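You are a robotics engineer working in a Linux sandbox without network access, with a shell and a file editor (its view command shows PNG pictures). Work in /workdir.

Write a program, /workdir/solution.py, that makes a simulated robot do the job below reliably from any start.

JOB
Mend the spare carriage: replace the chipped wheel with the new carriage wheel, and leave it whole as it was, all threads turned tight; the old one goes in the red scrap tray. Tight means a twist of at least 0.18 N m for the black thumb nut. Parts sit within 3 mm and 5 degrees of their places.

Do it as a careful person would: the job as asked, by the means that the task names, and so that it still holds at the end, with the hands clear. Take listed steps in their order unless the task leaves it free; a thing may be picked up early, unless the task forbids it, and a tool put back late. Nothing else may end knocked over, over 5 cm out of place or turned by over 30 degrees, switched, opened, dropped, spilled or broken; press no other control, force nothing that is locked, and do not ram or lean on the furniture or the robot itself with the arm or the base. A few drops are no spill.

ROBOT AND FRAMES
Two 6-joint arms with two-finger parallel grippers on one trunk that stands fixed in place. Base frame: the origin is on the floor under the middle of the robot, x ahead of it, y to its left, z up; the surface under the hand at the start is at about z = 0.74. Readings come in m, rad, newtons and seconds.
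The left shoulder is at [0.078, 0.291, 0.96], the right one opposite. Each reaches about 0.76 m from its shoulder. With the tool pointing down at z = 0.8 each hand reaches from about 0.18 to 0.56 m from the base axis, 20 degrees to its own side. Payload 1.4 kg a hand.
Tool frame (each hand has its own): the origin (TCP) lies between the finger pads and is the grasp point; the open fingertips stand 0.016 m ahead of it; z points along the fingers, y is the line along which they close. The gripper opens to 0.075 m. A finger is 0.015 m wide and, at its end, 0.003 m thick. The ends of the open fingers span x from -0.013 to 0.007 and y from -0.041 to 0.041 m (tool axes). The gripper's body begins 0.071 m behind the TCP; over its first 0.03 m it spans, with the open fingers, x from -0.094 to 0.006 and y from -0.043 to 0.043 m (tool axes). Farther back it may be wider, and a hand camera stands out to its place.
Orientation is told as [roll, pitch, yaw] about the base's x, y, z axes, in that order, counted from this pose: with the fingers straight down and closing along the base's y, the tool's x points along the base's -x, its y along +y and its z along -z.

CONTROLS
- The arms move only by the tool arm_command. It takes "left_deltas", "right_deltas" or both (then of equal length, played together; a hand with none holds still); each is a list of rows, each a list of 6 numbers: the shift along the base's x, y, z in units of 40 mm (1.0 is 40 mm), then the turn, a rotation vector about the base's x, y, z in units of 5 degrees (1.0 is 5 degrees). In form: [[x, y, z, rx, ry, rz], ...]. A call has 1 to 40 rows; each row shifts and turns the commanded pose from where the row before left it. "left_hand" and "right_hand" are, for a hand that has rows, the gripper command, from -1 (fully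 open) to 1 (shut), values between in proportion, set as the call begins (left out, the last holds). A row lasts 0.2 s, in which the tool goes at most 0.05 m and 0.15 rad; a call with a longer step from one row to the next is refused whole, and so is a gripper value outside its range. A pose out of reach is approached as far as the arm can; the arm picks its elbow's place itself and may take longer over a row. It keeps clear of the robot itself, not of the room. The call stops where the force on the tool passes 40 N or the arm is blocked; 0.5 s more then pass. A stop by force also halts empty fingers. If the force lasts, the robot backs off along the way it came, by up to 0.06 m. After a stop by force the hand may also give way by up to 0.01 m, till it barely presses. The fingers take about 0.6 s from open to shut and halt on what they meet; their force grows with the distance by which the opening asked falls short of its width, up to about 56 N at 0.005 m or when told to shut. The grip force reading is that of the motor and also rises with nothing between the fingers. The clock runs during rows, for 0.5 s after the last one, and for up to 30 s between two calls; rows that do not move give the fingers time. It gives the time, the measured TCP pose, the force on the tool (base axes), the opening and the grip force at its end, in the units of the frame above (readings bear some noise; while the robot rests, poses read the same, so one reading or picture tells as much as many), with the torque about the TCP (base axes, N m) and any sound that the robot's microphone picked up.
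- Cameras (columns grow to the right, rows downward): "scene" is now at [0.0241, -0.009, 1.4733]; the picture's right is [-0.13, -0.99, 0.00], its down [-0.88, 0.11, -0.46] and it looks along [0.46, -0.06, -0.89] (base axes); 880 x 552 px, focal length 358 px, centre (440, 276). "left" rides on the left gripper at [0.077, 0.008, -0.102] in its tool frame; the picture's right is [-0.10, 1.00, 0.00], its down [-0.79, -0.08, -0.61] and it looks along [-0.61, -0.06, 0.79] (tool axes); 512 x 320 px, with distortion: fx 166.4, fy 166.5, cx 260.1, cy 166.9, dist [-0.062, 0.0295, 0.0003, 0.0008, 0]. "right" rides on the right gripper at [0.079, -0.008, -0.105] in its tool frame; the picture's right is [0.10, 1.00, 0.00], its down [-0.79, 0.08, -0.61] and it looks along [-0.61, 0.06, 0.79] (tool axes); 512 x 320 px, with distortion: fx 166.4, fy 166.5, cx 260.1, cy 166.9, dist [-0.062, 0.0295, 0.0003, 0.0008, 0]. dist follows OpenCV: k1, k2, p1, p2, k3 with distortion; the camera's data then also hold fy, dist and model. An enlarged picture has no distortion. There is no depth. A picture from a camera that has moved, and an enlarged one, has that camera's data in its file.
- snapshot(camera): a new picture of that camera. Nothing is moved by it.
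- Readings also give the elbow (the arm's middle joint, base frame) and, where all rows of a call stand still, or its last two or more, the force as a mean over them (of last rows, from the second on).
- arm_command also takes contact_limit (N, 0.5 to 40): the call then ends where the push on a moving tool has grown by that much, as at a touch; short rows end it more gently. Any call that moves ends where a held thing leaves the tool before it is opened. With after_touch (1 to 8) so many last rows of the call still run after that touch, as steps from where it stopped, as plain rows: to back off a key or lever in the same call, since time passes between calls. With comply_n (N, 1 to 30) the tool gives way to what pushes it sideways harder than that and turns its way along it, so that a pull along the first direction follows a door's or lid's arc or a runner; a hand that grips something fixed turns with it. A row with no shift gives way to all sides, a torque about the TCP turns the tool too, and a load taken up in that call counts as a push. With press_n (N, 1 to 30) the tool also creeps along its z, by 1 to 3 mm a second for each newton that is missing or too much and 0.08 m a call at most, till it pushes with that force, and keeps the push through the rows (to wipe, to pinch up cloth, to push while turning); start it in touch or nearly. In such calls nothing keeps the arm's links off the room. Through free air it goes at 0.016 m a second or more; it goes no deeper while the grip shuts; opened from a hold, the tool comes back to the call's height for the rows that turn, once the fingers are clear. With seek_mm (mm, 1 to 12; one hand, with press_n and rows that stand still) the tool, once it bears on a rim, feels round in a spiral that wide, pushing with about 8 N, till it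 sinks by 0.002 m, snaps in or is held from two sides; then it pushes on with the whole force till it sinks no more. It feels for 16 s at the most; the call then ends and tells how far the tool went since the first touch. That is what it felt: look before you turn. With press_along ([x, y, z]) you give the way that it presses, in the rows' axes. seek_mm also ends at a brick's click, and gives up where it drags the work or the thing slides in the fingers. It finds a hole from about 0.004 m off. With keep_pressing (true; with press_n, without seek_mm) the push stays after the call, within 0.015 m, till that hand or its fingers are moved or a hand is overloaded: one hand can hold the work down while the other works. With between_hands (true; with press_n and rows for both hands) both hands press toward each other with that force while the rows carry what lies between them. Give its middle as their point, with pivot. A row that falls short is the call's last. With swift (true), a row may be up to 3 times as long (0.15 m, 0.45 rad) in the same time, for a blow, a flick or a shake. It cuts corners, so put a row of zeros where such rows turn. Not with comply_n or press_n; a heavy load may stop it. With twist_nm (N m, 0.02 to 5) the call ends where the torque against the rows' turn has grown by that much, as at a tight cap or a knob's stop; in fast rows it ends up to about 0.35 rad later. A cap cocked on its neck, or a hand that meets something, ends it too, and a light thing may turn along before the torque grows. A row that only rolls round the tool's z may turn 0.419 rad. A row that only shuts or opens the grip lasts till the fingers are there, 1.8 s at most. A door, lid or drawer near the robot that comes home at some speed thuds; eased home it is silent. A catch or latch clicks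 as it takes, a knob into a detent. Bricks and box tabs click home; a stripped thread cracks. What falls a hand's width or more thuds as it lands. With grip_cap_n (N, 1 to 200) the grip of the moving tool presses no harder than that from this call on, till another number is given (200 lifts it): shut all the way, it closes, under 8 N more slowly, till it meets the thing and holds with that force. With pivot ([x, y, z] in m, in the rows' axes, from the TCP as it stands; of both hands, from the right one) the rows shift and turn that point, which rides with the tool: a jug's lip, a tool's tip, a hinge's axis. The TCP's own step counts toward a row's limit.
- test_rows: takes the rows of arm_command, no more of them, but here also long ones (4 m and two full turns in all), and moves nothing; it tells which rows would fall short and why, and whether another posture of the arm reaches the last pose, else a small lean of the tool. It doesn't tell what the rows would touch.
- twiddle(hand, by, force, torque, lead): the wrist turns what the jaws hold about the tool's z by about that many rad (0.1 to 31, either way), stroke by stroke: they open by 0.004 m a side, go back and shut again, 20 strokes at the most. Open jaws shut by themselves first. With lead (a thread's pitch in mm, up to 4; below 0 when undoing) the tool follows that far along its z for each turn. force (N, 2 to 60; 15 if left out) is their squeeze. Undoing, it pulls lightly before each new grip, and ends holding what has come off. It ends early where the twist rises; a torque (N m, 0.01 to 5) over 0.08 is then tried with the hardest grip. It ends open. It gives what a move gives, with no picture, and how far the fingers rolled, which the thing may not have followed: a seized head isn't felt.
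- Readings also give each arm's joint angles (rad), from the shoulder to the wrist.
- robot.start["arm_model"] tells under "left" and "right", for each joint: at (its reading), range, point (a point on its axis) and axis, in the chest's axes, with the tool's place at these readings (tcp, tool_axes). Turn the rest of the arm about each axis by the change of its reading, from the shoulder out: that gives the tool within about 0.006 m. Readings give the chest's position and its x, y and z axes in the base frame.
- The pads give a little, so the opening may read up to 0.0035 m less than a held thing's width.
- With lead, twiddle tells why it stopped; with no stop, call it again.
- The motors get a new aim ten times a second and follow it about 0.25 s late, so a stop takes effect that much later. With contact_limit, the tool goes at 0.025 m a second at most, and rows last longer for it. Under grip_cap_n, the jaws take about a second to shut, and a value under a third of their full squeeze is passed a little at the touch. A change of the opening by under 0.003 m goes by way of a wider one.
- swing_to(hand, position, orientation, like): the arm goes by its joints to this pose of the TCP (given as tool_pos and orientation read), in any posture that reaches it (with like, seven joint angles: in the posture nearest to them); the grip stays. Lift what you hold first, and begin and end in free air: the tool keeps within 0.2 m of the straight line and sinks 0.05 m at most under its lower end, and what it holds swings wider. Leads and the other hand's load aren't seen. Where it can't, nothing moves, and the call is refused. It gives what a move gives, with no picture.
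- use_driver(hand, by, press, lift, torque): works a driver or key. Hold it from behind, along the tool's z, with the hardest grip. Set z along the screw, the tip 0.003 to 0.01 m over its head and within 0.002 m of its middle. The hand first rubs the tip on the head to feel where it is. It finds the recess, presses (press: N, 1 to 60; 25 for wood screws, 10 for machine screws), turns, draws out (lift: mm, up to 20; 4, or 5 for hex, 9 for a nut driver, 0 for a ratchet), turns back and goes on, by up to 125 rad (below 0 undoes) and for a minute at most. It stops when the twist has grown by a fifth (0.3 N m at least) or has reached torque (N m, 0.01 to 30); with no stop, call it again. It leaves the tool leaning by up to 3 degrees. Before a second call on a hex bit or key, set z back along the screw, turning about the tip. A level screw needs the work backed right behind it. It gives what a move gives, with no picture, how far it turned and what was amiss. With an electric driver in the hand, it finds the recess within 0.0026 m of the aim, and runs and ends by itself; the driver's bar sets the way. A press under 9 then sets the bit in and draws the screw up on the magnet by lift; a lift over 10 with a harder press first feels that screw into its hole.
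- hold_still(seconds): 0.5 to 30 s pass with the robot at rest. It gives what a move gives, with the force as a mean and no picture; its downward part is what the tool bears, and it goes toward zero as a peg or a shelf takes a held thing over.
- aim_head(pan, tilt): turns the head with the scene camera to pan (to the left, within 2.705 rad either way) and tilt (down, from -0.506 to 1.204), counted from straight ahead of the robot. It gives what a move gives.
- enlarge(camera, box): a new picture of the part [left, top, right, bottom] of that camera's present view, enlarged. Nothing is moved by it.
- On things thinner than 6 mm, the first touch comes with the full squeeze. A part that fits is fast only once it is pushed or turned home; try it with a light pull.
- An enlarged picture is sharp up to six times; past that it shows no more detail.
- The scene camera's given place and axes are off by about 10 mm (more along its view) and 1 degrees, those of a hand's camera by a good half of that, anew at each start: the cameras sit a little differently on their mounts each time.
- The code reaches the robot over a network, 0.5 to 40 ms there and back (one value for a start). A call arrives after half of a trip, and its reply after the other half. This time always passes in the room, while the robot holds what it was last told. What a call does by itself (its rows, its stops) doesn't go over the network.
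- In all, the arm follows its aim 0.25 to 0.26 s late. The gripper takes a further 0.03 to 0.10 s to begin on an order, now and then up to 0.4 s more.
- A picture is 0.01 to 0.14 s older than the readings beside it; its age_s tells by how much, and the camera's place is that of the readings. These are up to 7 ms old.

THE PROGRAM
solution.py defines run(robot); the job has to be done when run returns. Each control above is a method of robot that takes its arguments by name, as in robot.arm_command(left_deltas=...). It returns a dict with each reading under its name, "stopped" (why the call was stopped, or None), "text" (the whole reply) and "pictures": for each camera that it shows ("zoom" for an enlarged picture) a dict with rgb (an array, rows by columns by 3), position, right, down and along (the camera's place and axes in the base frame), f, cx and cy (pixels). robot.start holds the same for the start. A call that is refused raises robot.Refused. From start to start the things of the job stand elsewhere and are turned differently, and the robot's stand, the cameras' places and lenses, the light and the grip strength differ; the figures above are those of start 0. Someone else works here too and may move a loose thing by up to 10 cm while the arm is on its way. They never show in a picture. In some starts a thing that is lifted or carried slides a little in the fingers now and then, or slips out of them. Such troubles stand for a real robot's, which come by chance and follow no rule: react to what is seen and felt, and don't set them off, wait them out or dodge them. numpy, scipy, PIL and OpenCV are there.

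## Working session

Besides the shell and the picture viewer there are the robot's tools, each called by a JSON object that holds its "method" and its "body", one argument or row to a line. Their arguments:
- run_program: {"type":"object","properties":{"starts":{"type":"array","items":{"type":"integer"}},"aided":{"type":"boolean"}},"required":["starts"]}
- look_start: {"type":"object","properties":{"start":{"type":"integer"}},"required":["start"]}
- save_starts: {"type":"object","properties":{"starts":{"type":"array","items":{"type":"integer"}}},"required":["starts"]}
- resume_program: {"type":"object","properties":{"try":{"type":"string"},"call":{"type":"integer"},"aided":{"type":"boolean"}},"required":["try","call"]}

Start 0 reads:
time: 0.0
left_tool_pos: [0.2894, 0.1677, 0.9851]
left_orientation: [-0.009, -0.003, 0.0]
left_contact_force: [0.3, -0.4, -0.4]
left_wrist_torque: [-0.02, -0.03, -0.01]
left_gripper_width: 0.075
left_finger_force: 0.1
left_joint angles: [0.447, 0.113, 0.0, 1.684, 1.337, 1.564, 0.447]
left_elbow: [0.1049, 0.2789, 1.2221]
right_tool_pos: [0.3073, -0.1289, 0.9847]
right_orientation: [0.009, 0.0, 0.003]
right_contact_force: [0.0, 0.0, 0.3]
right_wrist_torque: [0.02, 0.0, 0.03]
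right_gripper_width: 0.075
right_finger_force: 0.2
right_joint angles: [0.527, 0.248, 0.0, 1.527, 1.363, 1.564, 0.524]
right_elbow: [0.1331, -0.257, 1.2161]
chest position: [0.0001, 0.0002, 0.9598]
chest axes: [[1.0, 0.0002, 0.0], [-0.0002, 1.0, 0.0], [0.0, 0.0, 1.0]]
head pan, tilt: [-0.127, 1.091]
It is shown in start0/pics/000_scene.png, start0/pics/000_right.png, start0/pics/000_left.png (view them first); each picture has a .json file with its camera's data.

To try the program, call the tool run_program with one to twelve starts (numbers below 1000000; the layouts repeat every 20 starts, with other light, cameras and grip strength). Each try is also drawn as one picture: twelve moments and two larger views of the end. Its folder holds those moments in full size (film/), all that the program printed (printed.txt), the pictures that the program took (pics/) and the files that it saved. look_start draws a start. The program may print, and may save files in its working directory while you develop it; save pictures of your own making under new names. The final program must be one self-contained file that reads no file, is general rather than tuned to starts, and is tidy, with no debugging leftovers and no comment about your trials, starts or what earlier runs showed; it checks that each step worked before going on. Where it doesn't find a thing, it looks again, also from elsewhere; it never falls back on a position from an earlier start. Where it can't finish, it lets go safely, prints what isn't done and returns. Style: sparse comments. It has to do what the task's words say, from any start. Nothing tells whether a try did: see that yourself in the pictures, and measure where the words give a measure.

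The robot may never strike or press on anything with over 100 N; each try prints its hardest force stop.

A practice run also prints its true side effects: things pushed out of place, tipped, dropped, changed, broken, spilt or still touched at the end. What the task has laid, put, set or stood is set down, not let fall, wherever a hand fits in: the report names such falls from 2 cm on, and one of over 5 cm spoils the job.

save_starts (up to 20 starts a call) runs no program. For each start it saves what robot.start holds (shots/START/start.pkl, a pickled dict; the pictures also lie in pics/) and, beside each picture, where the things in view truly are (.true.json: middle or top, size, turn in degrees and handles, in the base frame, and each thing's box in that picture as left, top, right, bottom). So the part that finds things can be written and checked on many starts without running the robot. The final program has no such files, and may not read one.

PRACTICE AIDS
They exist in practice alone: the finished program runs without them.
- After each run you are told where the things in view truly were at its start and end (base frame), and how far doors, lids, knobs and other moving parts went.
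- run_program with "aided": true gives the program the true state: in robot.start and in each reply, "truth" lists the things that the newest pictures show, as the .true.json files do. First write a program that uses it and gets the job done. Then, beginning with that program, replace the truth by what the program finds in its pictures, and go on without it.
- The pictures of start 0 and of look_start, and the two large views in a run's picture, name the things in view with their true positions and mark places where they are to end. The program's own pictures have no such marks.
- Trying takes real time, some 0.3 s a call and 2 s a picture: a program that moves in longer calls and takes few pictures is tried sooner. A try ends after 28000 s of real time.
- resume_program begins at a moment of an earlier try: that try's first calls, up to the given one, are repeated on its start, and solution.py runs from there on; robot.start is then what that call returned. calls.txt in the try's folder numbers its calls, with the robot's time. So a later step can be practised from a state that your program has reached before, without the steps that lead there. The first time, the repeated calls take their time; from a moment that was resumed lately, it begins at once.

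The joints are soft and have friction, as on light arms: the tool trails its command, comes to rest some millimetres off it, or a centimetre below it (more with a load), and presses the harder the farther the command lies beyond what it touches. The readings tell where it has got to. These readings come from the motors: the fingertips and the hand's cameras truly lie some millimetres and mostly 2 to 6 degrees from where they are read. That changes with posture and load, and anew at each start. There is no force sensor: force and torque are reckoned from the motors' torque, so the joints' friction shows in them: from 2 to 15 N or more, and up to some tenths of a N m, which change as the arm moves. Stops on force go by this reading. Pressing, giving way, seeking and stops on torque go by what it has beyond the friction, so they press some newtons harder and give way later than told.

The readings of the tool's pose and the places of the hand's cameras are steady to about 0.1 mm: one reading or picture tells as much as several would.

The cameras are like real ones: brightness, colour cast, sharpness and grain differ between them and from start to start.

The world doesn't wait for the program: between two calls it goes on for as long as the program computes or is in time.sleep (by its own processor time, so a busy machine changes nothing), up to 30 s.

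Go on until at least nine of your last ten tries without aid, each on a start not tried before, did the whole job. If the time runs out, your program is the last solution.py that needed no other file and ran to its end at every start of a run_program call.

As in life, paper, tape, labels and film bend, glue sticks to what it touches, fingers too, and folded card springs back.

```bash
cd /workdir; ls -laR . | head -50; for f in start0/pics/*.json; do echo $f; cat $f; echo; done; nproc; free -g; python3 -V
```

```text
.:
total 16
drwxr-xr-x  4 agent agent 4096 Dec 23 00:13 .
drwxr-xr-x 22 root  root  4096 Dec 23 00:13 ..
drwxr-xr-x  2 agent agent 4096 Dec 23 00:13 pics
drwxr-xr-x  3 agent agent 4096 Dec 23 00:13 start0

./pics:
total 8
drwxr-xr-x 2 agent agent 4096 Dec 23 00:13 .
drwxr-xr-x 4 agent agent 4096 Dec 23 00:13 ..

./start0:
total 12
drwxr-xr-x 3 agent agent 4096 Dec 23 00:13 .
drwxr-xr-x 4 agent agent 4096 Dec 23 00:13 ..
drwxr-xr-x 2 agent agent 4096 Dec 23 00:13 pics

./start0/pics:
total 1212
drwxr-xr-x 2 agent agent   4096 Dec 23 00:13 .
drwxr-xr-x 3 agent agent   4096 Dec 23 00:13 ..
-rw-r--r-- 1 agent agent    275 Jan  1  1970 000_left.json
-rw-r--r-- 1 agent agent 238477 Jan  1  1970 000_left.png
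-rw-r--r-- 1 agent agent    275 Jan  1  1970 000_right.json
-rw-r--r-- 1 agent agent 241574 Jan  1  1970 000_right.png
-rw-r--r-- 1 agent agent    197 Jan  1  1970 000_scene.json
-rw-r--r-- 1 agent agent 734818 Jan  1  1970 000_scene.png
start0/pics/000_left.json
{"position": [0.2115, 0.177, 1.087], "right": [0.0968, 0.9953, -0.0071], "down": [0.7848, -0.0719, 0.6155], "along": [0.6122, -0.0651, -0.7881], "f": 166.4, "cx": 260.1, "cy": 166.9, "fy": 166.5, "dist": [-0.062, 0.0295, 0.0003, 0.0008, 0], "model": "radial", "age_s": 0.108}
start0/pics/000_right.json
{"position": [0.2275, -0.1373, 1.0895], "right": [-0.102, 0.9947, 0.0109], "down": [0.7863, 0.0739, 0.6133], "along": [0.6093, 0.0711, -0.7897], "f": 166.4, "cx": 260.1, "cy": 166.9, "fy": 166.5, "dist": [-0.062, 0.0295, 0.0003, 0.0008, 0], "model": "radial", "age_s": 0.123}
start0/pics/000_scene.json
{"position": [0.0241, -0.009, 1.4733], "right": [-0.1267, -0.9919, 0.0], "down": [-0.88, 0.1124, -0.4616], "along": [0.4578, -0.0585, -0.8871], "f": 358.1, "cx": 440.0, "cy": 276.0, "age_s": 0.097}
2
               total        used        free      shared  buff/cache   available
Mem:               3           0           3           0           0           3
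Swap:              0           0           0
Python 3.13.15
```

View /workdir/start0/pics/000_scene.png

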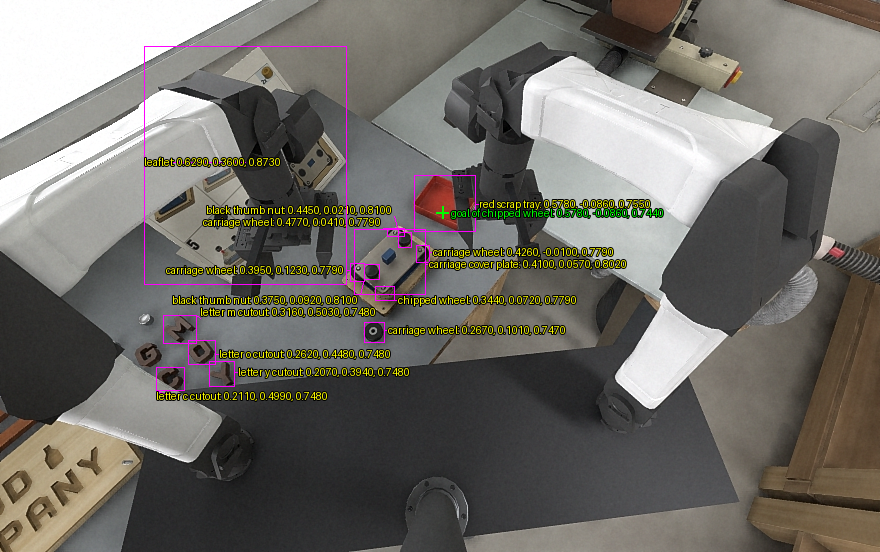

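View /workdir/start0/pics/000_right.png

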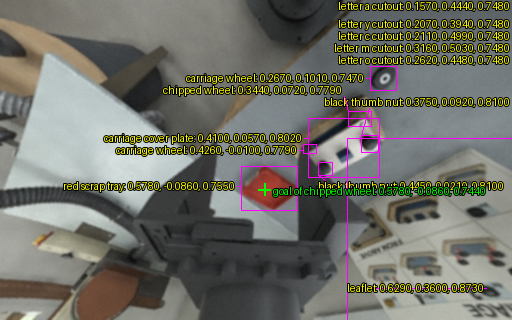

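View /workdir/start0/pics/000_left.png

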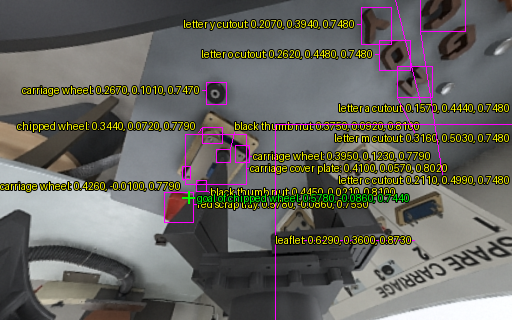

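{"method": "save_starts", "body": {
  "starts": [0,1,2,3,4,5,6,7,8,9,10,11,12,13,14,15,16,17,18,19]
}}

```text
shots/0: start.pkl, pics/000_scene.true.json, pics/000_right.true.json, pics/000_left.true.json
shots/1: start.pkl, pics/000_scene.true.json, pics/000_right.true.json, pics/000_left.true.json
shots/2: start.pkl, pics/000_scene.true.json, pics/000_right.true.json, pics/000_left.true.json
shots/3: start.pkl, pics/000_scene.true.json, pics/000_right.true.json, pics/000_left.true.json
shots/4: start.pkl, pics/000_scene.true.json, pics/000_right.true.json, pics/000_left.true.json
shots/5: start.pkl, pics/000_scene.true.json, pics/000_right.true.json, pics/000_left.true.json
shots/6: start.pkl, pics/000_scene.true.json, pics/000_right.true.json, pics/000_left.true.json
shots/7: start.pkl, pics/000_scene.true.json, pics/000_right.true.json, pics/000_left.true.json
shots/8: start.pkl, pics/000_scene.true.json, pics/000_right.true.json, pics/000_left.true.json
shots/9: start.pkl, pics/000_scene.true.json, pics/000_right.true.json, pics/000_left.true.json
shots/10: start.pkl, pics/000_scene.true.json, pics/000_right.true.json, pics/000_left.true.json
shots/11: start.pkl, pics/000_scene.true.json, pics/000_right.true.json, pics/000_left.true.json
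shots/12: start.pkl, pics/000_scene.true.json, pics/000_right.true.json, pics/000_left.true.json
shots/13: start.pkl, pics/000_scene.true.json, pics/000_right.true.json, pics/000_left.true.json
shots/14: start.pkl, pics/000_scene.true.json, pics/000_right.true.json, pics/000_left.true.json
shots/15: start.pkl, pics/000_scene.true.json, pics/000_right.true.json, pics/000_left.true.json
shots/16: start.pkl, pics/000_scene.true.json, pics/000_right.true.json, pics/000_left.true.json
shots/17: start.pkl, pics/000_scene.true.json, pics/000_right.true.json, pics/000_left.true.json
shots/18: start.pkl, pics/000_scene.true.json, pics/000_right.true.json, pics/000_left.true.json
shots/19: start.pkl, pics/000_scene.true.json, pics/000_right.true.json, pics/000_left.true.json
```

```bash
cd /workdir; ls shots/0/pics; cat shots/0/pics/000_scene.true.json; python3 -c "
import pickle
d=pickle.load(open('shots/0/start.pkl','rb'))
for k,v in d.items():
    if k=='pictures':
        for c,p in v.items(): print(c,{a:(b if a!='rgb' else b.shape) for a,b in p.items()})
    else: print(k,v)
"; pip list 2>/dev/null
```

```text
000_left.json
000_left.png
000_left.true.json
000_right.json
000_right.png
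000_right.true.json
000_scene.json
000_scene.png
000_scene.true.json
{"time_s": 0.0, "things": [{"name": "carriage wheel", "centre": [0.267, 0.101, 0.747], "size": [0.039, 0.039, 0.014], "yaw": 104.0, "tilt": 0, "foot_top_z": [0.74, 0.754], "box": [364, 322, 384, 342]}, {"name": "carriage wheel", "centre": [0.426, -0.01, 0.779], "size": [0.039, 0.039, 0.014], "yaw": -45.0, "tilt": 0, "foot_top_z": [0.772, 0.786], "box": [416, 245, 429, 262]}, {"name": "carriage wheel", "centre": [0.477, 0.041, 0.779], "size": [0.039, 0.039, 0.014], "yaw": -45.0, "tilt": 0, "foot_top_z": [0.772, 0.786], "box": [387, 228, 404, 236]}, {"name": "carriage wheel", "centre": [0.395, 0.123, 0.779], "size": [0.039, 0.039, 0.014], "yaw": -45.0, "tilt": 0, "foot_top_z": [0.772, 0.786], "box": [350, 263, 364, 281]}, {"name": "carriage cover plate", "centre": [0.41, 0.057, 0.802], "size": [0.136, 0.09, 0.03], "yaw": -45.0, "tilt": 0, "foot_top_z": [0.787, 0.817], "box": [354, 229, 425, 294]}, {"name": "black thumb nut", "centre": [0.375, 0.092, 0.81], "size": [0.028, 0.027, 0.017], "yaw": -45.0, "tilt": 0, "foot_top_z": [0.802, 0.819], "box": [364, 264, 379, 279]}, {"name": "black thumb nut", "centre": [0.445, 0.021, 0.81], "size": [0.028, 0.027, 0.017], "yaw": -45.0, "tilt": 0, "foot_top_z": [0.802, 0.819], "box": [398, 232, 411, 247]}, {"name": "chipped wheel", "centre": [0.344, 0.072, 0.779], "size": [0.039, 0.039, 0.014], "yaw": -45.0, "tilt": 0, "foot_top_z": [0.772, 0.786], "box": [375, 286, 394, 300]}, {"name": "red scrap tray", "top": [0.578, -0.086, 0.744], "size": [0.096, 0.116], "yaw": -35.0}, {"name": "letter y cutout", "centre": [0.207, 0.394, 0.748], "size": [0.034, 0.044, 0.016], "yaw": -51.0, "tilt": 0, "foot_top_z": [0.74, 0.756], "box": [209, 361, 234, 386]}, {"name": "red scrap tray",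 "centre": [0.578, -0.086, 0.755], "size": [0.11, 0.13, 0.03], "yaw": -35.0, "tilt": 0, "foot_top_z": [0.74, 0.77], "box": [414, 175, 475, 231]}, {"name": "letter o cutout", "centre": [0.262, 0.448, 0.748], "size": [0.034, 0.044, 0.016], "yaw": -50.0, "tilt": 0, "foot_top_z": [0.74, 0.756], "box": [188, 340, 215, 364]}, {"name": "letter a cutout", "centre": [0.157, 0.444, 0.748], "size": [0.034, 0.044, 0.016], "yaw": -35.0, "tilt": 0, "foot_top_z": [0.74, 0.756]}, {"name": "letter m cutout", "centre": [0.316, 0.503, 0.748], "size": [0.038, 0.044, 0.016], "yaw": -41.0, "tilt": 0, "foot_top_z": [0.74, 0.756], "box": [163, 315, 196, 343]}, {"name": "leaflet", "centre": [0.629, 0.36, 0.873], "size": [0.42, 0.193, 0.265], "yaw": -33.0, "tilt": 0, "foot_top_z": [0.74, 1.005], "box": [144, 46, 346, 284]}, {"name": "letter c cutout", "centre": [0.211, 0.499, 0.748], "size": [0.034, 0.044, 0.016], "yaw": -57.0, "tilt": 0, "foot_top_z": [0.74, 0.756], "box": [156, 367, 184, 390]}]}stopped None
text time: 0.0
left_tool_pos: [0.2894, 0.1677, 0.9851]
left_orientation: [-0.009, -0.003, 0.0]
left_contact_force: [0.3, -0.4, -0.4]
left_wrist_torque: [-0.02, -0.03, -0.01]
left_gripper_width: 0.075
left_finger_force: 0.1
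left_joint angles: [0.447, 0.113, 0.0, 1.684, 1.337, 1.564, 0.447]
left_elbow: [0.1049, 0.2789, 1.2221]
right_tool_pos: [0.3073, -0.1289, 0.9847]
right_orientation: [0.009, 0.0, 0.003]
right_contact_force: [0.0, 0.0, 0.3]
right_wrist_torque: [0.02, 0.0, 0.03]
right_gripper_width: 0.075
right_finger_force: 0.2
right_joint angles: [0.527, 0.248, 0.0, 1.527, 1.363, 1.564, 0.524]
right_elbow: [0.1331, -0.257, 1.2161]
chest position: [0.0001, 0.0002, 0.9598]
chest axes: [[1.0, 0.0002, 0.0], [-0.0002, 1.0, 0.0], [0.0, 0.0, 1.0]]
head pan, tilt: [-0.127, 1.091]
time 0.0
left_tool_pos [0.2894, 0.1677, 0.9851]
left_orientation [-0.009, -0.003, 0.0]
left_contact_force [0.3, -0.4, -0.4]
left_wrist_torque [-0.02, -0.03, -0.01]
left_gripper_width 0.075
left_finger_force 0.1
left_joint angles [0.447, 0.113, 0.0, 1.684, 1.337, 1.564, 0.447]
left_elbow [0.1049, 0.2789, 1.2221]
right_tool_pos [0.3073, -0.1289, 0.9847]
right_orientation [0.009, 0.0, 0.003]
right_contact_force [0.0, 0.0, 0.3]
right_wrist_torque [0.02, 0.0, 0.03]
right_gripper_width 0.075
right_finger_force 0.2
right_joint angles [0.527, 0.248, 0.0, 1.527, 1.363, 1.564, 0.524]
right_elbow [0.1331, -0.257, 1.2161]
chest position [0.0001, 0.0002, 0.9598]
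chest axes [[1.0, 0.0002, 0.0], [-0.0002, 1.0, 0.0], [0.0, 0.0, 1.0]]
head pan, tilt [-0.127, 1.091]
scene {'position': array([ 0.0241, -0.009 ,  1.4733]), 'right': array([-0.1267, -0.9919,  0.    ]), 'down': array([-0.88  ,  0.1124, -0.4616]), 'along': array([ 0.4578, -0.0585, -0.8871]), 'f': 358.1, 'cx': 440.0, 'cy': 276.0, 'age_s': 0.097, 'rgb': (552, 880, 3)}
right {'position': array([ 0.2275, -0.1373,  1.0895]), 'right': array([-0.102 ,  0.9947,  0.0109]), 'down': array([0.7863, 0.0739, 0.6133]), 'along': array([ 0.6093,  0.0711, -0.7897]), 'f': 166.4, 'cx': 260.1, 'cy': 166.9, 'fy': 166.5, 'dist': array([-0.062 ,  0.0295,  0.0003,  0.0008,  0.    ]), 'model': 'radial', 'age_s': 0.123, 'rgb': (320, 512, 3)}
left {'position': array([0.2115, 0.177 , 1.087 ]), 'right': array([ 0.0968,  0.9953, -0.0071]), 'down': array([ 0.7848, -0.0719,  0.6155]), 'along': array([ 0.6122, -0.0651, -0.7881]), 'f': 166.4, 'cx': 260.1, 'cy': 166.9, 'fy': 166.5, 'dist': array([-0.062 ,  0.0295,  0.0003,  0.0008,  0.    ]), 'model': 'radial', 'age_s': 0.108, 'rgb': (320, 512, 3)}
arm_model {'left': {'at': [0.44733, 0.11257, 0.0, 1.68494, 1.3364, 1.56382, 0.4475], 'range': [[-2.58309, 3.01942], [-1.53589, 2.05949], [0.0, 0.0], [0.03491, 3.05433], [-1.53589, 1.53589], [0.03491, 3.10669], [-2.05949, 2.05949]], 'point': [[0.06, 0.3, -0.0409], [0.078, 0.2913, 0.0], [0.078, 0.2913, 0.0], [0.1048, 0.2785, 0.2623], [0.3322, 0.1694, 0.2657], [0.3683, 0.1521, 0.192], [0.3328, 0.1689, 0.1564]], 'axis': [[0.0, 0.0, -1.0], [0.4325, 0.9016, 0.0], [0.0, 0.0, 0.0], [0.4325, 0.9016, 0.0], [0.4325, 0.9016, 0.0], [0.9016, -0.4325, 0.0075], [-0.0037, 0.0096, 0.9999]], 'slides': [False, False, False, False, False, False, False], 'tcp': [0.2893, 0.1676, 0.0252], 'tool_axes': [[-1.0, -0.0002, -0.0037], [-0.0001,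 1.0, -0.0096], [0.0037, -0.0096, -0.9999]]}, 'right': {'at': [0.52779, 0.24766, 0.0, 1.52681, 1.36223, 1.56347, 0.52395], 'range': [[-2.58309, 3.01942], [-1.53589, 2.05949], [0.0, 0.0], [0.03491, 3.05433], [-1.53589, 1.53589], [0.03491, 3.10669], [-2.05949, 2.05949]], 'point': [[0.06, -0.3, -0.0409], [0.0773, -0.2899, 0.0], [0.0773, -0.2899, 0.0], [0.1332, -0.2573, 0.2559], [0.351, -0.1304, 0.2651], [0.3854, -0.1103, 0.1913], [0.3513, -0.1299, 0.1558]], 'axis': [[0.0, 0.0, 1.0], [-0.5036, 0.8639, 0.0], [0.0, 0.0, 0.0], [-0.5036, 0.8639, 0.0], [-0.5036, 0.8639, 0.0], [-0.8639, -0.5036, -0.0048], [0.0005, 0.0088, -1.0]], 'slides': [False, False, False, False, False, False, False], 'tcp': [0.3073, -0.1289, 0.0248], 'tool_axes': [[-1.0, -0.0038, -0.0005], [-0.0038, 1.0, 0.0088], [0.0005, 0.0088, -1.0]]}}
```

View /workdir/shots/0/pics/000_scene.png

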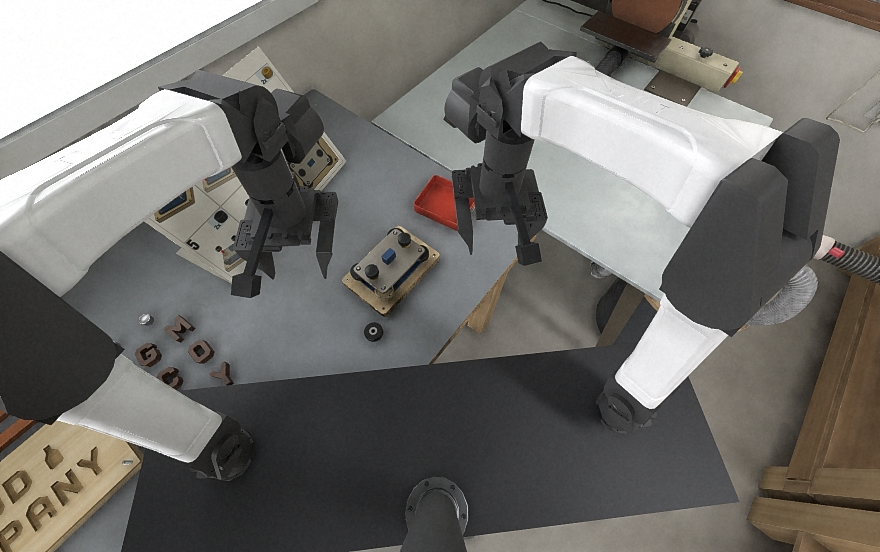

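```bash
cd /workdir; mkdir -p dev; cat > dev/mont.py <<'E'
import json,numpy as np
from PIL import Image,ImageDraw
for g in range(5):
    M=Image.new('RGB',(1760,1104))
    for i in range(4):
        s=g*4+i
        im=Image.open(f'shots/{s}/pics/000_scene.png').convert('RGB')
        ImageDraw.Draw(im).text((5,5),str(s),fill=(255,0,0))
        M.paste(im,((i%2)*880,(i//2)*552))
    M.save(f'dev/m{g}.png')
for s in range(20):
    seen={}
    for c in ('scene','left','right'):
        for t in json.load(open(f'shots/{s}/pics/000_{c}.true.json'))['things']:
            if 'centre' in t: seen[(t['name'],tuple(t['centre']))]=t
    print('--',s)
    for k,t in sorted(seen.items()):
        if 'letter' in k[0]: continue
        print('  ',k[0],t['centre'],t['size'],t['yaw'])
E
python3 dev/mont.py
```

```text
-- 0
   black thumb nut [0.375, 0.092, 0.81] [0.028, 0.027, 0.017] -45.0
   black thumb nut [0.445, 0.021, 0.81] [0.028, 0.027, 0.017] -45.0
   carriage cover plate [0.41, 0.057, 0.802] [0.136, 0.09, 0.03] -45.0
   carriage wheel [0.267, 0.101, 0.747] [0.039, 0.039, 0.014] 104.0
   carriage wheel [0.395, 0.123, 0.779] [0.039, 0.039, 0.014] -45.0
   carriage wheel [0.426, -0.01, 0.779] [0.039, 0.039, 0.014] -45.0
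   carriage wheel [0.477, 0.041, 0.779] [0.039, 0.039, 0.014] -45.0
   chipped wheel [0.344, 0.072, 0.779] [0.039, 0.039, 0.014] -45.0
   leaflet [0.629, 0.36, 0.873] [0.42, 0.193, 0.265] -33.0
   red scrap tray [0.578, -0.086, 0.755] [0.11, 0.13, 0.03] -35.0
-- 1
   black thumb nut [0.445, 0.092, 0.81] [0.028, 0.027, 0.017] -45.0
   black thumb nut [0.516, 0.021, 0.81] [0.028, 0.027, 0.017] -45.0
   carriage cover plate [0.481, 0.057, 0.802] [0.136, 0.09, 0.03] -45.0
   carriage wheel [0.465, 0.123, 0.779] [0.039, 0.039, 0.014] -45.0
   carriage wheel [0.494, 0.24, 0.747] [0.039, 0.039, 0.014] -86.0
   carriage wheel [0.496, -0.01, 0.779] [0.039, 0.039, 0.014] -45.0
   carriage wheel [0.547, 0.041, 0.779] [0.039, 0.039, 0.014] -45.0
   chipped wheel [0.414, 0.072, 0.779] [0.039, 0.039, 0.014] -45.0
-- 2
   black thumb nut [0.445, 0.163, 0.81] [0.028, 0.027, 0.017] -45.0
   black thumb nut [0.516, 0.092, 0.81] [0.028, 0.027, 0.017] -45.0
   carriage cover plate [0.481, 0.127, 0.802] [0.136, 0.09, 0.03] -45.0
   carriage wheel [0.36, 0.083, 0.747] [0.039, 0.039, 0.014] -167.0
   carriage wheel [0.465, 0.194, 0.779] [0.039, 0.039, 0.014] -45.0
   carriage wheel [0.496, 0.061, 0.779] [0.039, 0.039, 0.014] -45.0
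   carriage wheel [0.547, 0.112, 0.779] [0.039, 0.039, 0.014] -45.0
   chipped wheel [0.414, 0.143, 0.779] [0.039, 0.039, 0.014] -45.0
   red scrap tray [0.566, 0.308, 0.755] [0.11, 0.13, 0.03] -31.0
   short frame strip [0.239, 0.617, 0.746] [0.19, 0.022, 0.012] 45.0
-- 3
   black thumb nut [0.445, 0.163, 0.81] [0.028, 0.027, 0.017] -45.0
   black thumb nut [0.516, 0.092, 0.81] [0.028, 0.027, 0.017] -45.0
   carriage cover plate [0.481, 0.127, 0.802] [0.136, 0.09, 0.03] -45.0
   carriage wheel [0.326, 0.105, 0.747] [0.039, 0.039, 0.014] -69.0
   carriage wheel [0.465, 0.194, 0.779] [0.039, 0.039, 0.014] -45.0
   carriage wheel [0.496, 0.061, 0.779] [0.039, 0.039, 0.014] -45.0
   carriage wheel [0.547, 0.112, 0.779] [0.039, 0.039, 0.014] -45.0
   chipped wheel [0.414, 0.143, 0.779] [0.039, 0.039, 0.014] -45.0
-- 4
   black thumb nut [0.375, 0.092, 0.81] [0.028, 0.027, 0.017] -45.0
   black thumb nut [0.445, 0.021, 0.81] [0.028, 0.027, 0.017] -45.0
   carriage cover plate [0.41, 0.057, 0.802] [0.136, 0.09, 0.03] -45.0
   carriage wheel [0.298, 0.206, 0.747] [0.039, 0.039, 0.014] -44.0
   carriage wheel [0.395, 0.123, 0.779] [0.039, 0.039, 0.014] -45.0
   carriage wheel [0.426, -0.01, 0.779] [0.039, 0.039, 0.014] -45.0
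   carriage wheel [0.477, 0.041, 0.779] [0.039, 0.039, 0.014] -45.0
   chipped wheel [0.344, 0.072, 0.779] [0.039, 0.039, 0.014] -45.0
   leaflet [0.591, 0.393, 0.873] [0.42, 0.193, 0.265] -61.0
   red scrap tray [0.564, -0.027, 0.755] [0.11, 0.13, 0.03] -40.0
-- 5
   black thumb nut [0.41, 0.057, 0.81] [0.028, 0.027, 0.017] -45.0
   black thumb nut [0.481, -0.014, 0.81] [0.028, 0.027, 0.017] -45.0
   carriage cover plate [0.445, 0.021, 0.802] [0.136, 0.09, 0.03] -45.0
   carriage wheel [0.43, 0.088, 0.779] [0.039, 0.039, 0.014] -45.0
   carriage wheel [0.461, -0.045, 0.779] [0.039, 0.039, 0.014] -45.0
   carriage wheel [0.512, 0.006, 0.779] [0.039, 0.039, 0.014] -45.0
   carriage wheel [0.514, 0.128, 0.747] [0.039, 0.039, 0.014] -93.0
   chipped wheel [0.379, 0.037, 0.779] [0.039, 0.039, 0.014] -45.0
   leaflet [0.581, 0.318, 0.873] [0.42, 0.193, 0.265] -36.0
   red scrap tray [0.665, -0.065, 0.755] [0.11, 0.13, 0.03] -31.0
-- 6
   black thumb nut [0.445, 0.163, 0.81] [0.028, 0.027, 0.017] -45.0
   black thumb nut [0.516, 0.092, 0.81] [0.028, 0.027, 0.017] -45.0
   carriage cover plate [0.481, 0.127, 0.802] [0.136, 0.09, 0.03] -45.0
   carriage wheel [0.4, 0.453, 0.747] [0.039, 0.039, 0.014] 11.0
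   carriage wheel [0.465, 0.194, 0.779] [0.039, 0.039, 0.014] -45.0
   carriage wheel [0.496, 0.061, 0.779] [0.039, 0.039, 0.014] -45.0
   carriage wheel [0.547, 0.112, 0.779] [0.039, 0.039, 0.014] -45.0
   chipped wheel [0.414, 0.143, 0.779] [0.039, 0.039, 0.014] -45.0
-- 7
   black thumb nut [0.375, 0.092, 0.81] [0.028, 0.027, 0.017] -45.0
   black thumb nut [0.445, 0.021, 0.81] [0.028, 0.027, 0.017] -45.0
   carriage cover plate [0.41, 0.057, 0.802] [0.136, 0.09, 0.03] -45.0
   carriage wheel [0.395, 0.123, 0.779] [0.039, 0.039, 0.014] -45.0
   carriage wheel [0.426, -0.01, 0.779] [0.039, 0.039, 0.014] -45.0
   carriage wheel [0.477, 0.041, 0.779] [0.039, 0.039, 0.014] -45.0
   carriage wheel [0.487, 0.193, 0.747] [0.039, 0.039, 0.014] 114.0
   chipped wheel [0.344, 0.072, 0.779] [0.039, 0.039, 0.014] -45.0
   red scrap tray [0.61, -0.019, 0.755] [0.11, 0.13, 0.03] -40.0
-- 8
   black thumb nut [0.41, 0.127, 0.81] [0.028, 0.027, 0.017] -45.0
   black thumb nut [0.481, 0.057, 0.81] [0.028, 0.027, 0.017] -45.0
   carriage cover plate [0.445, 0.092, 0.802] [0.136, 0.09, 0.03] -45.0
   carriage wheel [0.43, 0.158, 0.779] [0.039, 0.039, 0.014] -45.0
   carriage wheel [0.461, 0.026, 0.779] [0.039, 0.039, 0.014] -45.0
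   carriage wheel [0.512, 0.076, 0.779] [0.039, 0.039, 0.014] -45.0
   carriage wheel [0.512, 0.232, 0.747] [0.039, 0.039, 0.014] 69.0
   chipped wheel [0.379, 0.108, 0.779] [0.039, 0.039, 0.014] -45.0
-- 9
   black thumb nut [0.41, 0.057, 0.81] [0.028, 0.027, 0.017] -45.0
   black thumb nut [0.481, -0.014, 0.81] [0.028, 0.027, 0.017] -45.0
   carriage cover plate [0.445, 0.021, 0.802] [0.136, 0.09, 0.03] -45.0
   carriage wheel [0.343, -0.082, 0.747] [0.039, 0.039, 0.014] 44.0
   carriage wheel [0.43, 0.088, 0.779] [0.039, 0.039, 0.014] -45.0
   carriage wheel [0.461, -0.045, 0.779] [0.039, 0.039, 0.014] -45.0
   carriage wheel [0.512, 0.006, 0.779] [0.039, 0.039, 0.014] -45.0
   chipped wheel [0.379, 0.037, 0.779] [0.039, 0.039, 0.014] -45.0
   leaflet [0.604, 0.328, 0.873] [0.42, 0.193, 0.265] -50.0
   red scrap tray [0.585, 0.078, 0.755] [0.11, 0.13, 0.03] 41.0
-- 10
   black thumb nut [0.41, 0.127, 0.81] [0.028, 0.027, 0.017] -45.0
   black thumb nut [0.481, 0.057, 0.81] [0.028, 0.027, 0.017] -45.0
   carriage cover plate [0.445, 0.092, 0.802] [0.136, 0.09, 0.03] -45.0
   carriage wheel [0.332, 0.212, 0.747] [0.039, 0.039, 0.014] 40.0
   carriage wheel [0.43, 0.158, 0.779] [0.039, 0.039, 0.014] -45.0
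   carriage wheel [0.461, 0.025, 0.779] [0.039, 0.039, 0.014] -45.0
   chipped wheel [0.379, 0.107, 0.779] [0.039, 0.039, 0.014] -45.0
   leaflet [0.691, 0.302, 0.873] [0.42, 0.193, 0.265] -37.0
   red scrap tray [0.591, -0.052, 0.755] [0.11, 0.13, 0.03] -46.0
-- 11
   black thumb nut [0.41, 0.057, 0.81] [0.028, 0.027, 0.017] -45.0
   black thumb nut [0.481, -0.014, 0.81] [0.028, 0.027, 0.017] -45.0
   carriage cover plate [0.445, 0.021, 0.802] [0.136, 0.09, 0.03] -45.0
   carriage wheel [0.43, 0.088, 0.779] [0.039, 0.039, 0.014] -45.0
   carriage wheel [0.461, -0.045, 0.779] [0.039, 0.039, 0.014] -45.0
   carriage wheel [0.501, 0.233, 0.747] [0.039, 0.039, 0.014] -14.0
   carriage wheel [0.512, 0.006, 0.779] [0.039, 0.039, 0.014] -45.0
   chipped wheel [0.379, 0.037, 0.779] [0.039, 0.039, 0.014] -45.0
   red scrap tray [0.588, -0.114, 0.755] [0.11, 0.13, 0.03] -39.0
-- 12
   black thumb nut [0.445, 0.163, 0.81] [0.028, 0.027, 0.017] -45.0
   black thumb nut [0.516, 0.092, 0.81] [0.028, 0.027, 0.017] -45.0
   carriage cover plate [0.481, 0.127, 0.802] [0.136, 0.09, 0.03] -45.0
   carriage wheel [0.465, 0.194, 0.779] [0.039, 0.039, 0.014] -45.0
   carriage wheel [0.496, 0.061, 0.779] [0.039, 0.039, 0.014] -45.0
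   carriage wheel [0.543, 0.288, 0.747] [0.039, 0.039, 0.014] 133.0
   chipped wheel [0.414, 0.143, 0.779] [0.039, 0.039, 0.014] -45.0
-- 13
   black thumb nut [0.41, 0.057, 0.81] [0.028, 0.027, 0.017] -45.0
   black thumb nut [0.481, -0.014, 0.81] [0.028, 0.027, 0.017] -45.0
   carriage cover plate [0.445, 0.021, 0.802] [0.136, 0.09, 0.03] -45.0
   carriage wheel [0.43, 0.088, 0.779] [0.039, 0.039, 0.014] -45.0
   carriage wheel [0.461, -0.045, 0.779] [0.039, 0.039, 0.014] -45.0
   carriage wheel [0.512, 0.006, 0.779] [0.039, 0.039, 0.014] -45.0
   carriage wheel [0.516, 0.215, 0.747] [0.039, 0.039, 0.014] 85.0
   chipped wheel [0.379, 0.037, 0.779] [0.039, 0.039, 0.014] -45.0
   red scrap tray [0.584, -0.149, 0.755] [0.11, 0.13, 0.03] -52.0
-- 14
   black thumb nut [0.41, 0.057, 0.81] [0.028, 0.027, 0.017] -45.0
   black thumb nut [0.481, -0.014, 0.81] [0.028, 0.027, 0.017] -45.0
   carriage cover plate [0.445, 0.021, 0.802] [0.136, 0.09, 0.03] -45.0
   carriage wheel [0.43, 0.088, 0.779] [0.039, 0.039, 0.014] -45.0
   carriage wheel [0.461, -0.045, 0.779] [0.039, 0.039, 0.014] -45.0
   carriage wheel [0.534, 0.115, 0.747] [0.039, 0.039, 0.014] -163.0
   chipped wheel [0.379, 0.037, 0.779] [0.039, 0.039, 0.014] -45.0
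   red scrap tray [0.594, -0.13, 0.755] [0.11, 0.13, 0.03] -62.0
-- 15
   black thumb nut [0.375, 0.092, 0.81] [0.028, 0.027, 0.017] -45.0
   black thumb nut [0.445, 0.021, 0.81] [0.028, 0.027, 0.017] -45.0
   carriage cover plate [0.41, 0.057, 0.802] [0.136, 0.09, 0.03] -45.0
   carriage wheel [0.239, 0.166, 0.747] [0.039, 0.039, 0.014] -144.0
   carriage wheel [0.395, 0.123, 0.779] [0.039, 0.039, 0.014] -45.0
   carriage wheel [0.426, -0.01, 0.779] [0.039, 0.039, 0.014] -45.0
   carriage wheel [0.477, 0.041, 0.779] [0.039, 0.039, 0.014] -45.0
   chipped wheel [0.344, 0.072, 0.779] [0.039, 0.039, 0.014] -45.0
   red scrap tray [0.544, 0.137, 0.755] [0.11, 0.13, 0.03] 129.0
-- 16
   black thumb nut [0.41, 0.127, 0.81] [0.028, 0.027, 0.017] -45.0
   black thumb nut [0.481, 0.057, 0.81] [0.028, 0.027, 0.017] -45.0
   carriage cover plate [0.445, 0.092, 0.802] [0.136, 0.09, 0.03] -45.0
   carriage wheel [0.358, 0.354, 0.747] [0.039, 0.039, 0.014] -137.0
   carriage wheel [0.43, 0.158, 0.779] [0.039, 0.039, 0.014] -45.0
   carriage wheel [0.461, 0.026, 0.779] [0.039, 0.039, 0.014] -45.0
   carriage wheel [0.512, 0.076, 0.779] [0.039, 0.039, 0.014] -45.0
   chipped wheel [0.379, 0.108, 0.779] [0.039, 0.039, 0.014] -45.0
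   short frame strip [0.204, 0.581, 0.746] [0.19, 0.022, 0.012] 45.0
-- 17
   black thumb nut [0.445, 0.092, 0.81] [0.028, 0.027, 0.017] -45.0
   black thumb nut [0.516, 0.021, 0.81] [0.028, 0.027, 0.017] -45.0
   carriage cover plate [0.481, 0.057, 0.802] [0.136, 0.09, 0.03] -45.0
   carriage wheel [0.387, 0.157, 0.747] [0.039, 0.039, 0.014] 32.0
   carriage wheel [0.465, 0.123, 0.779] [0.039, 0.039, 0.014] -45.0
   carriage wheel [0.496, -0.01, 0.779] [0.039, 0.039, 0.014] -45.0
   carriage wheel [0.547, 0.041, 0.779] [0.039, 0.039, 0.014] -45.0
   chipped wheel [0.414, 0.072, 0.779] [0.039, 0.039, 0.014] -45.0
-- 18
   black thumb nut [0.41, 0.127, 0.81] [0.028, 0.027, 0.017] -45.0
   black thumb nut [0.481, 0.057, 0.81] [0.028, 0.027, 0.017] -45.0
   carriage cover plate [0.445, 0.092, 0.802] [0.136, 0.09, 0.03] -45.0
   carriage wheel [0.278, 0.152, 0.747] [0.039, 0.039, 0.014] -2.0
   carriage wheel [0.43, 0.158, 0.779] [0.039, 0.039, 0.014] -45.0
   carriage wheel [0.461, 0.026, 0.779] [0.039, 0.039, 0.014] -45.0
   chipped wheel [0.379, 0.108, 0.779] [0.039, 0.039, 0.014] -45.0
   leaflet [0.68, 0.414, 0.873] [0.42, 0.193, 0.265] -33.0
-- 19
   black thumb nut [0.375, 0.092, 0.81] [0.028, 0.027, 0.017] -45.0
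   black thumb nut [0.445, 0.021, 0.81] [0.028, 0.027, 0.017] -45.0
   carriage cover plate [0.41, 0.057, 0.802] [0.136, 0.09, 0.03] -45.0
   carriage wheel [0.395, 0.123, 0.779] [0.039, 0.039, 0.014] -45.0
   carriage wheel [0.426, -0.01, 0.779] [0.039, 0.039, 0.014] -45.0
   carriage wheel [0.477, 0.041, 0.779] [0.039, 0.039, 0.014] -45.0
   carriage wheel [0.483, 0.242, 0.747] [0.039, 0.039, 0.014] -6.0
   chipped wheel [0.344, 0.072, 0.779] [0.039, 0.039, 0.014] -45.0
   leaflet [0.675, 0.351, 0.873] [0.42, 0.193, 0.265] -50.0
   red scrap tray [0.553, -0.092, 0.755] [0.11, 0.13, 0.03] -37.0
```

View /workdir/dev/m0.png

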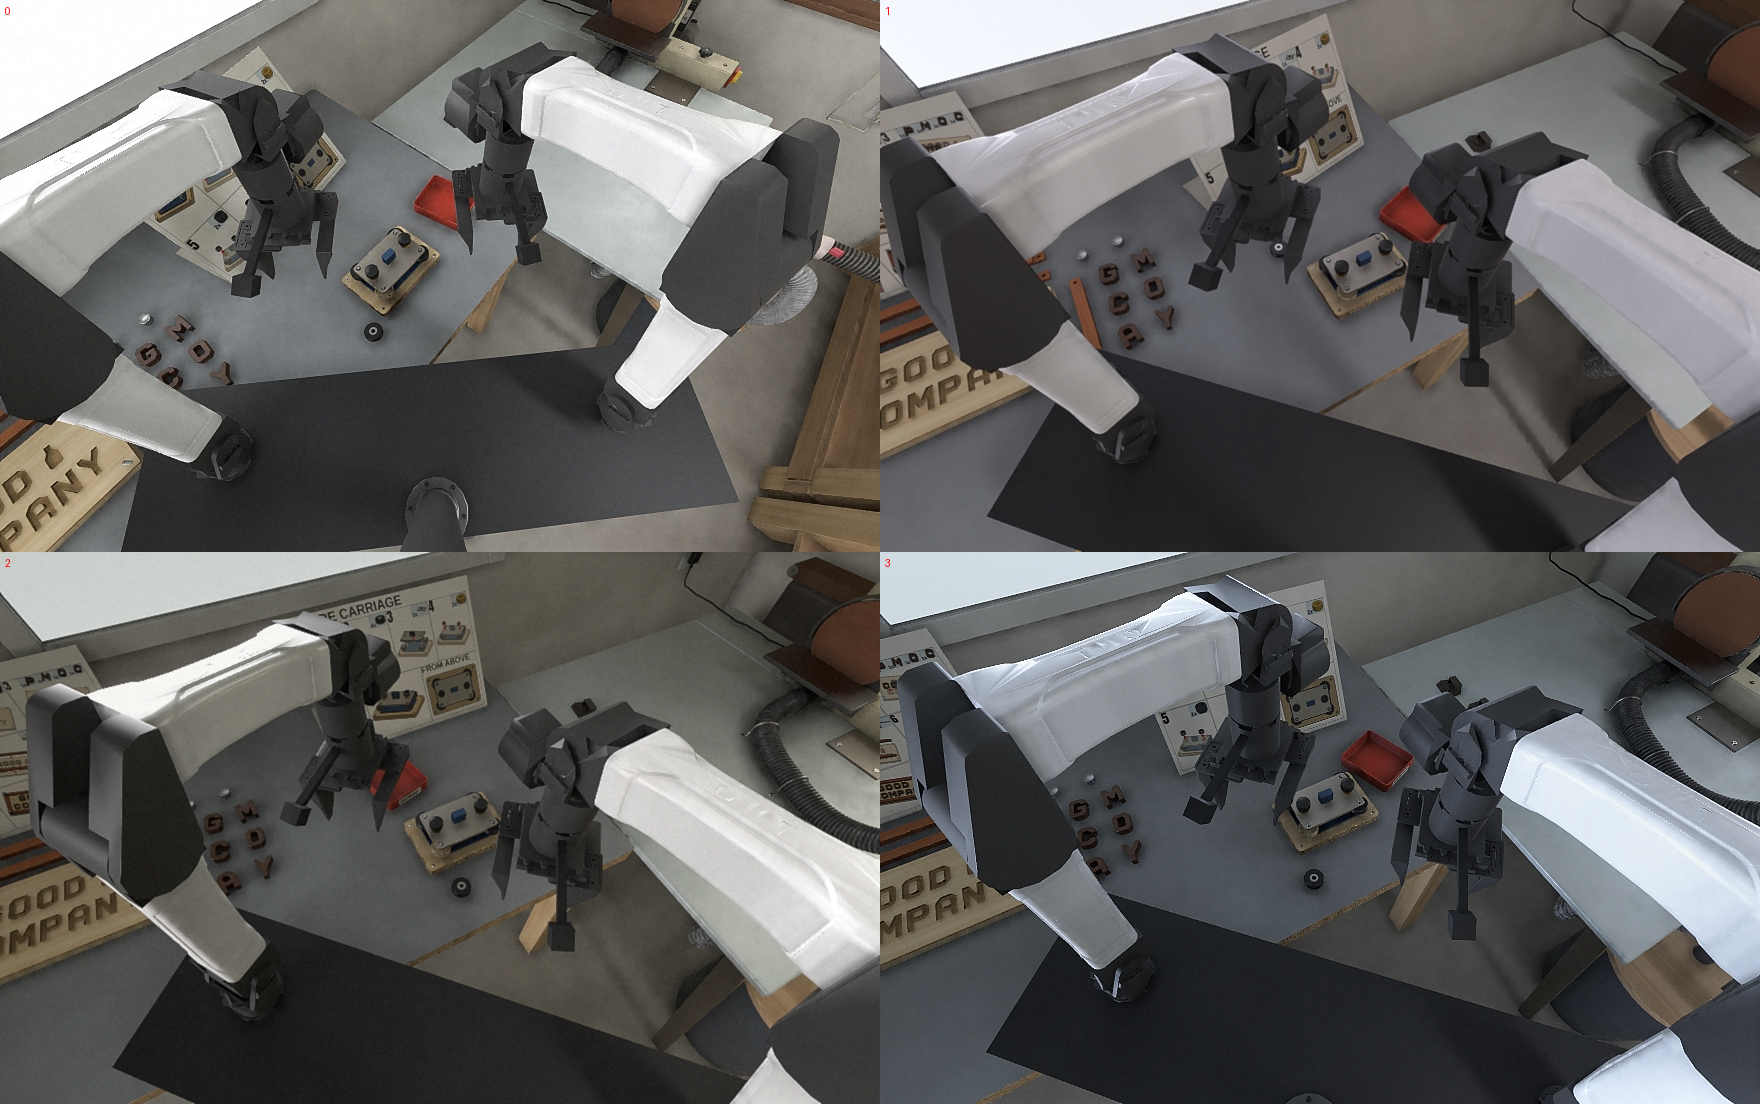

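```bash
cd /workdir; cat > solution.py <<'E'
import numpy as np, pickle
from PIL import Image
def proj(p,X):
    d=np.array(X)-p['position']
    z=d@p['along']
    return np.array([p['cx']+p['f']*(d@p['right'])/z,p['cy']+p['f']*(d@p['down'])/z])
def run(robot):
    s=robot.start
    print(dir(robot))
    dl=(np.array([0.2,0.5,1.0])-s['left_tool_pos'])/0.04/10
    dr=(np.array([0.25,-0.35,1.0])-s['right_tool_pos'])/0.04/10
    r=robot.arm_command(left_deltas=[list(dl)+[0,0,0]]*10,right_deltas=[list(dr)+[0,0,0]]*10)
    print(r['text'],r.keys(),r['pictures'].keys())
    r=robot.snapshot(camera='scene')
    print(r['text'],r.keys())
    p=r['pictures']['scene']
    T={t['name']:t for t in r['truth']}
    u=proj(p,T['leaflet']['centre'])
    z=robot.enlarge(camera='scene',box=[int(u[0]-130),int(u[1]-130),int(u[0]+130),int(u[1]+130)])
    print(z['text'],{k:(v if k!='rgb' else v.shape) for k,v in z['pictures']['zoom'].items()})
    for a in (-1,1):
      for b in (-1,1):
        z=robot.enlarge(camera='scene',box=[int(u[0]+a*45-60),int(u[1]+b*50-60),int(u[0]+a*45+60),int(u[1]+b*50+60)])
    u=proj(p,T['carriage cover plate']['centre'])
    z=robot.enlarge(camera='scene',box=[int(u[0]-73),int(u[1]-46),int(u[0]+73),int(u[1]+56)])
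    print(z['text'],{k:(v if k!='rgb' else v.shape) for k,v in z['pictures']['zoom'].items()})
    z=robot.enlarge(camera='left',box=[156,100,356,300])
    print(z['text'],{k:(v if k!='rgb' else v.shape) for k,v in z['pictures']['zoom'].items()})
    z=robot.enlarge(camera='left',box=[0,0,512,320])
    print(z['text'],{k:(v if k!='rgb' else v.shape) for k,v in z['pictures']['zoom'].items()})
E
```

```text
(no output)
```

{"method": "run_program", "body": {
  "starts": [0],
  "aided": true
}}

```text
start 0: the program crashed; ended at 3 s after 2 calls; force stops 0; side effects: none; picture: runs/002_start0/film.png
truly, at the start (base frame, m): carriage wheel middle [0.267, 0.101, 0.747], turned 104.0 degrees; carriage wheel middle [0.426, -0.01, 0.779], turned -45.0 degrees; carriage wheel middle [0.477, 0.041, 0.779], turned -45.0 degrees; carriage wheel middle [0.395, 0.123, 0.779], turned -45.0 degrees; carriage cover plate middle [0.41, 0.057, 0.802], turned -45.0 degrees; black thumb nut middle [0.375, 0.092, 0.81], turned -45.0 degrees; black thumb nut middle [0.445, 0.021, 0.81], turned -45.0 degrees; chipped wheel middle [0.344, 0.072, 0.779], turned -45.0 degrees; red scrap tray top [0.578, -0.086, 0.744], turned -35.0 degrees; letter y cutout middle [0.207, 0.394, 0.748], turned -51.0 degrees; red scrap tray middle [0.578, -0.086, 0.755], turned -35.0 degrees; letter o cutout middle [0.262, 0.448, 0.748], turned -50.0 degrees; letter a cutout middle [0.157, 0.444, 0.748], turned -35.0 degrees; letter m cutout middle [0.316, 0.503, 0.748], turned -41.0 degrees; leaflet middle [0.629, 0.36, 0.873], turned -33.0 degrees; letter c cutout middle [0.211, 0.499, 0.748], turned -57.0 degrees
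truly, at the end (base frame, m): carriage wheel middle [0.267, 0.101, 0.747], turned 104.0 degrees; carriage wheel middle [0.426, -0.01, 0.779], turned -45.0 degrees; carriage wheel middle [0.477, 0.041, 0.779], turned -45.0 degrees; carriage wheel middle [0.395, 0.123, 0.779], turned -45.0 degrees; carriage cover plate middle [0.41, 0.057, 0.802], turned -45.0 degrees; black thumb nut middle [0.375, 0.092, 0.81], turned -45.0 degrees; black thumb nut middle [0.445, 0.021, 0.81], turned -45.0 degrees; chipped wheel middle [0.344, 0.072, 0.779], turned -45.0 degrees; red scrap tray top [0.578, -0.086, 0.744], turned -35.0 degrees; letter c cutout middle [0.211, 0.499, 0.748], turned -57.0 degrees; letter a cutout middle [0.157, 0.444, 0.748], turned -35.0 degrees; short frame strip middle [0.168, 0.546, 0.746], turned 45.0 degrees; letter o cutout middle [0.262, 0.448, 0.748], turned -50.0 degrees; letter g cutout middle [0.266, 0.553, 0.748], turned -54.0 degrees; letter y cutout middle [0.207, 0.394, 0.748], turned -51.0 degrees; letter m cutout middle [0.316, 0.503, 0.748], turned -41.0 degrees
['Refused', '__class__', '__delattr__', '__dict__', '__dir__', '__doc__', '__eq__', '__firstlineno__', '__format__', '__ge__', '__getattr__', '__getattribute__', '__getstate__', '__gt__', '__hash__', '__init__', '__init_subclass__', '__le__', '__lt__', '__module__', '__ne__', '__new__', '__reduce__', '__reduce_ex__', '__repr__', '__setattr__', '__sizeof__', '__static_attributes__', '__str__', '__subclasshook__', '__weakref__', '_answer', '_n', 'start']
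time: 2.5
left_tool_pos: [0.1998, 0.499, 0.9998]
left_orientation: [0.002, 0.0, 0.002]
left_contact_force: [-0.9, -1.2, -0.7]
left_wrist_torque: [0.02, 0.02, 0.03]
left_gripper_width: 0.075
left_finger_force: 0.0
left_joint angles: [-0.824, -0.005, 0.0, 1.752, 1.393, 1.573, -0.822]
left_elbow: [0.073, 0.3137, 1.2241]
right_tool_pos: [0.2529, -0.3516, 0.9984]
right_orientation: [-0.004, 0.0, 0.004]
right_contact_force: [0.4, -0.1, 0.4]
right_wrist_torque: [-0.01, -0.02, -0.02]
right_gripper_width: 0.075
right_finger_force: 0.1
right_joint angles: [-0.211, -0.112, 0.0, 1.859, 1.395, 1.574, -0.215]
right_elbow: [0.051, -0.2978, 1.2221]
left joints allow a turn about the tool's z of: [1.222, -3.142]
right joints allow a turn about the tool's z of: [2.443, -1.92]
chest position: [0.0001, 0.0002, 0.9598]
chest axes: [[1.0, 0.0, 0.0], [0.0, 1.0, 0.0], [0.0, 0.0, 1.0]]
head pan, tilt: [-0.127, 1.091] dict_keys(['stopped', 'text', 'time', 'left_tool_pos', 'left_orientation', 'left_contact_force', 'left_wrist_torque', 'left_gripper_width', 'left_finger_force', 'left_joint angles', 'left_elbow', 'right_tool_pos', 'right_orientation', 'right_contact_force', 'right_wrist_torque', 'right_gripper_width', 'right_finger_force', 'right_joint angles', 'right_elbow', "left joints allow a turn about the tool's z of", "right joints allow a turn about the tool's z of", 'chest position', 'chest axes', 'head pan, tilt', 'truth', 'pictures']) dict_keys([])
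taken dict_keys(['stopped', 'text', 'taken', 'truth', 'pictures'])
Traceback (most recent call last):
  File "solution.py", line 18, in run
    u=proj(p,T['leaflet']['centre'])
             ~^^^^^^^^^^^
KeyError: 'leaflet'
```

```bash
cd /workdir; sed -i "s/for t in r\['truth'\]}/for t in s['truth']}/; /print(dir/d" solution.py; ls -R runs | head -40
```

```text
runs:
002_start0

runs/002_start0:
calls.txt
film
film.png
pics
printed.txt
solution.py

runs/002_start0/film:
00_0s.png
01_0s.png
02_0s.png
03_3s.png
04_3s.png
05_3s.png
06_3s.png
07_3s.png
08_3s.png
09_3s.png
10_3s.png
11_3s.png

runs/002_start0/pics:
000_left.json
000_left.png
000_right.json
000_right.png
000_scene.json
000_scene.png
002_scene.json
002_scene.png
```

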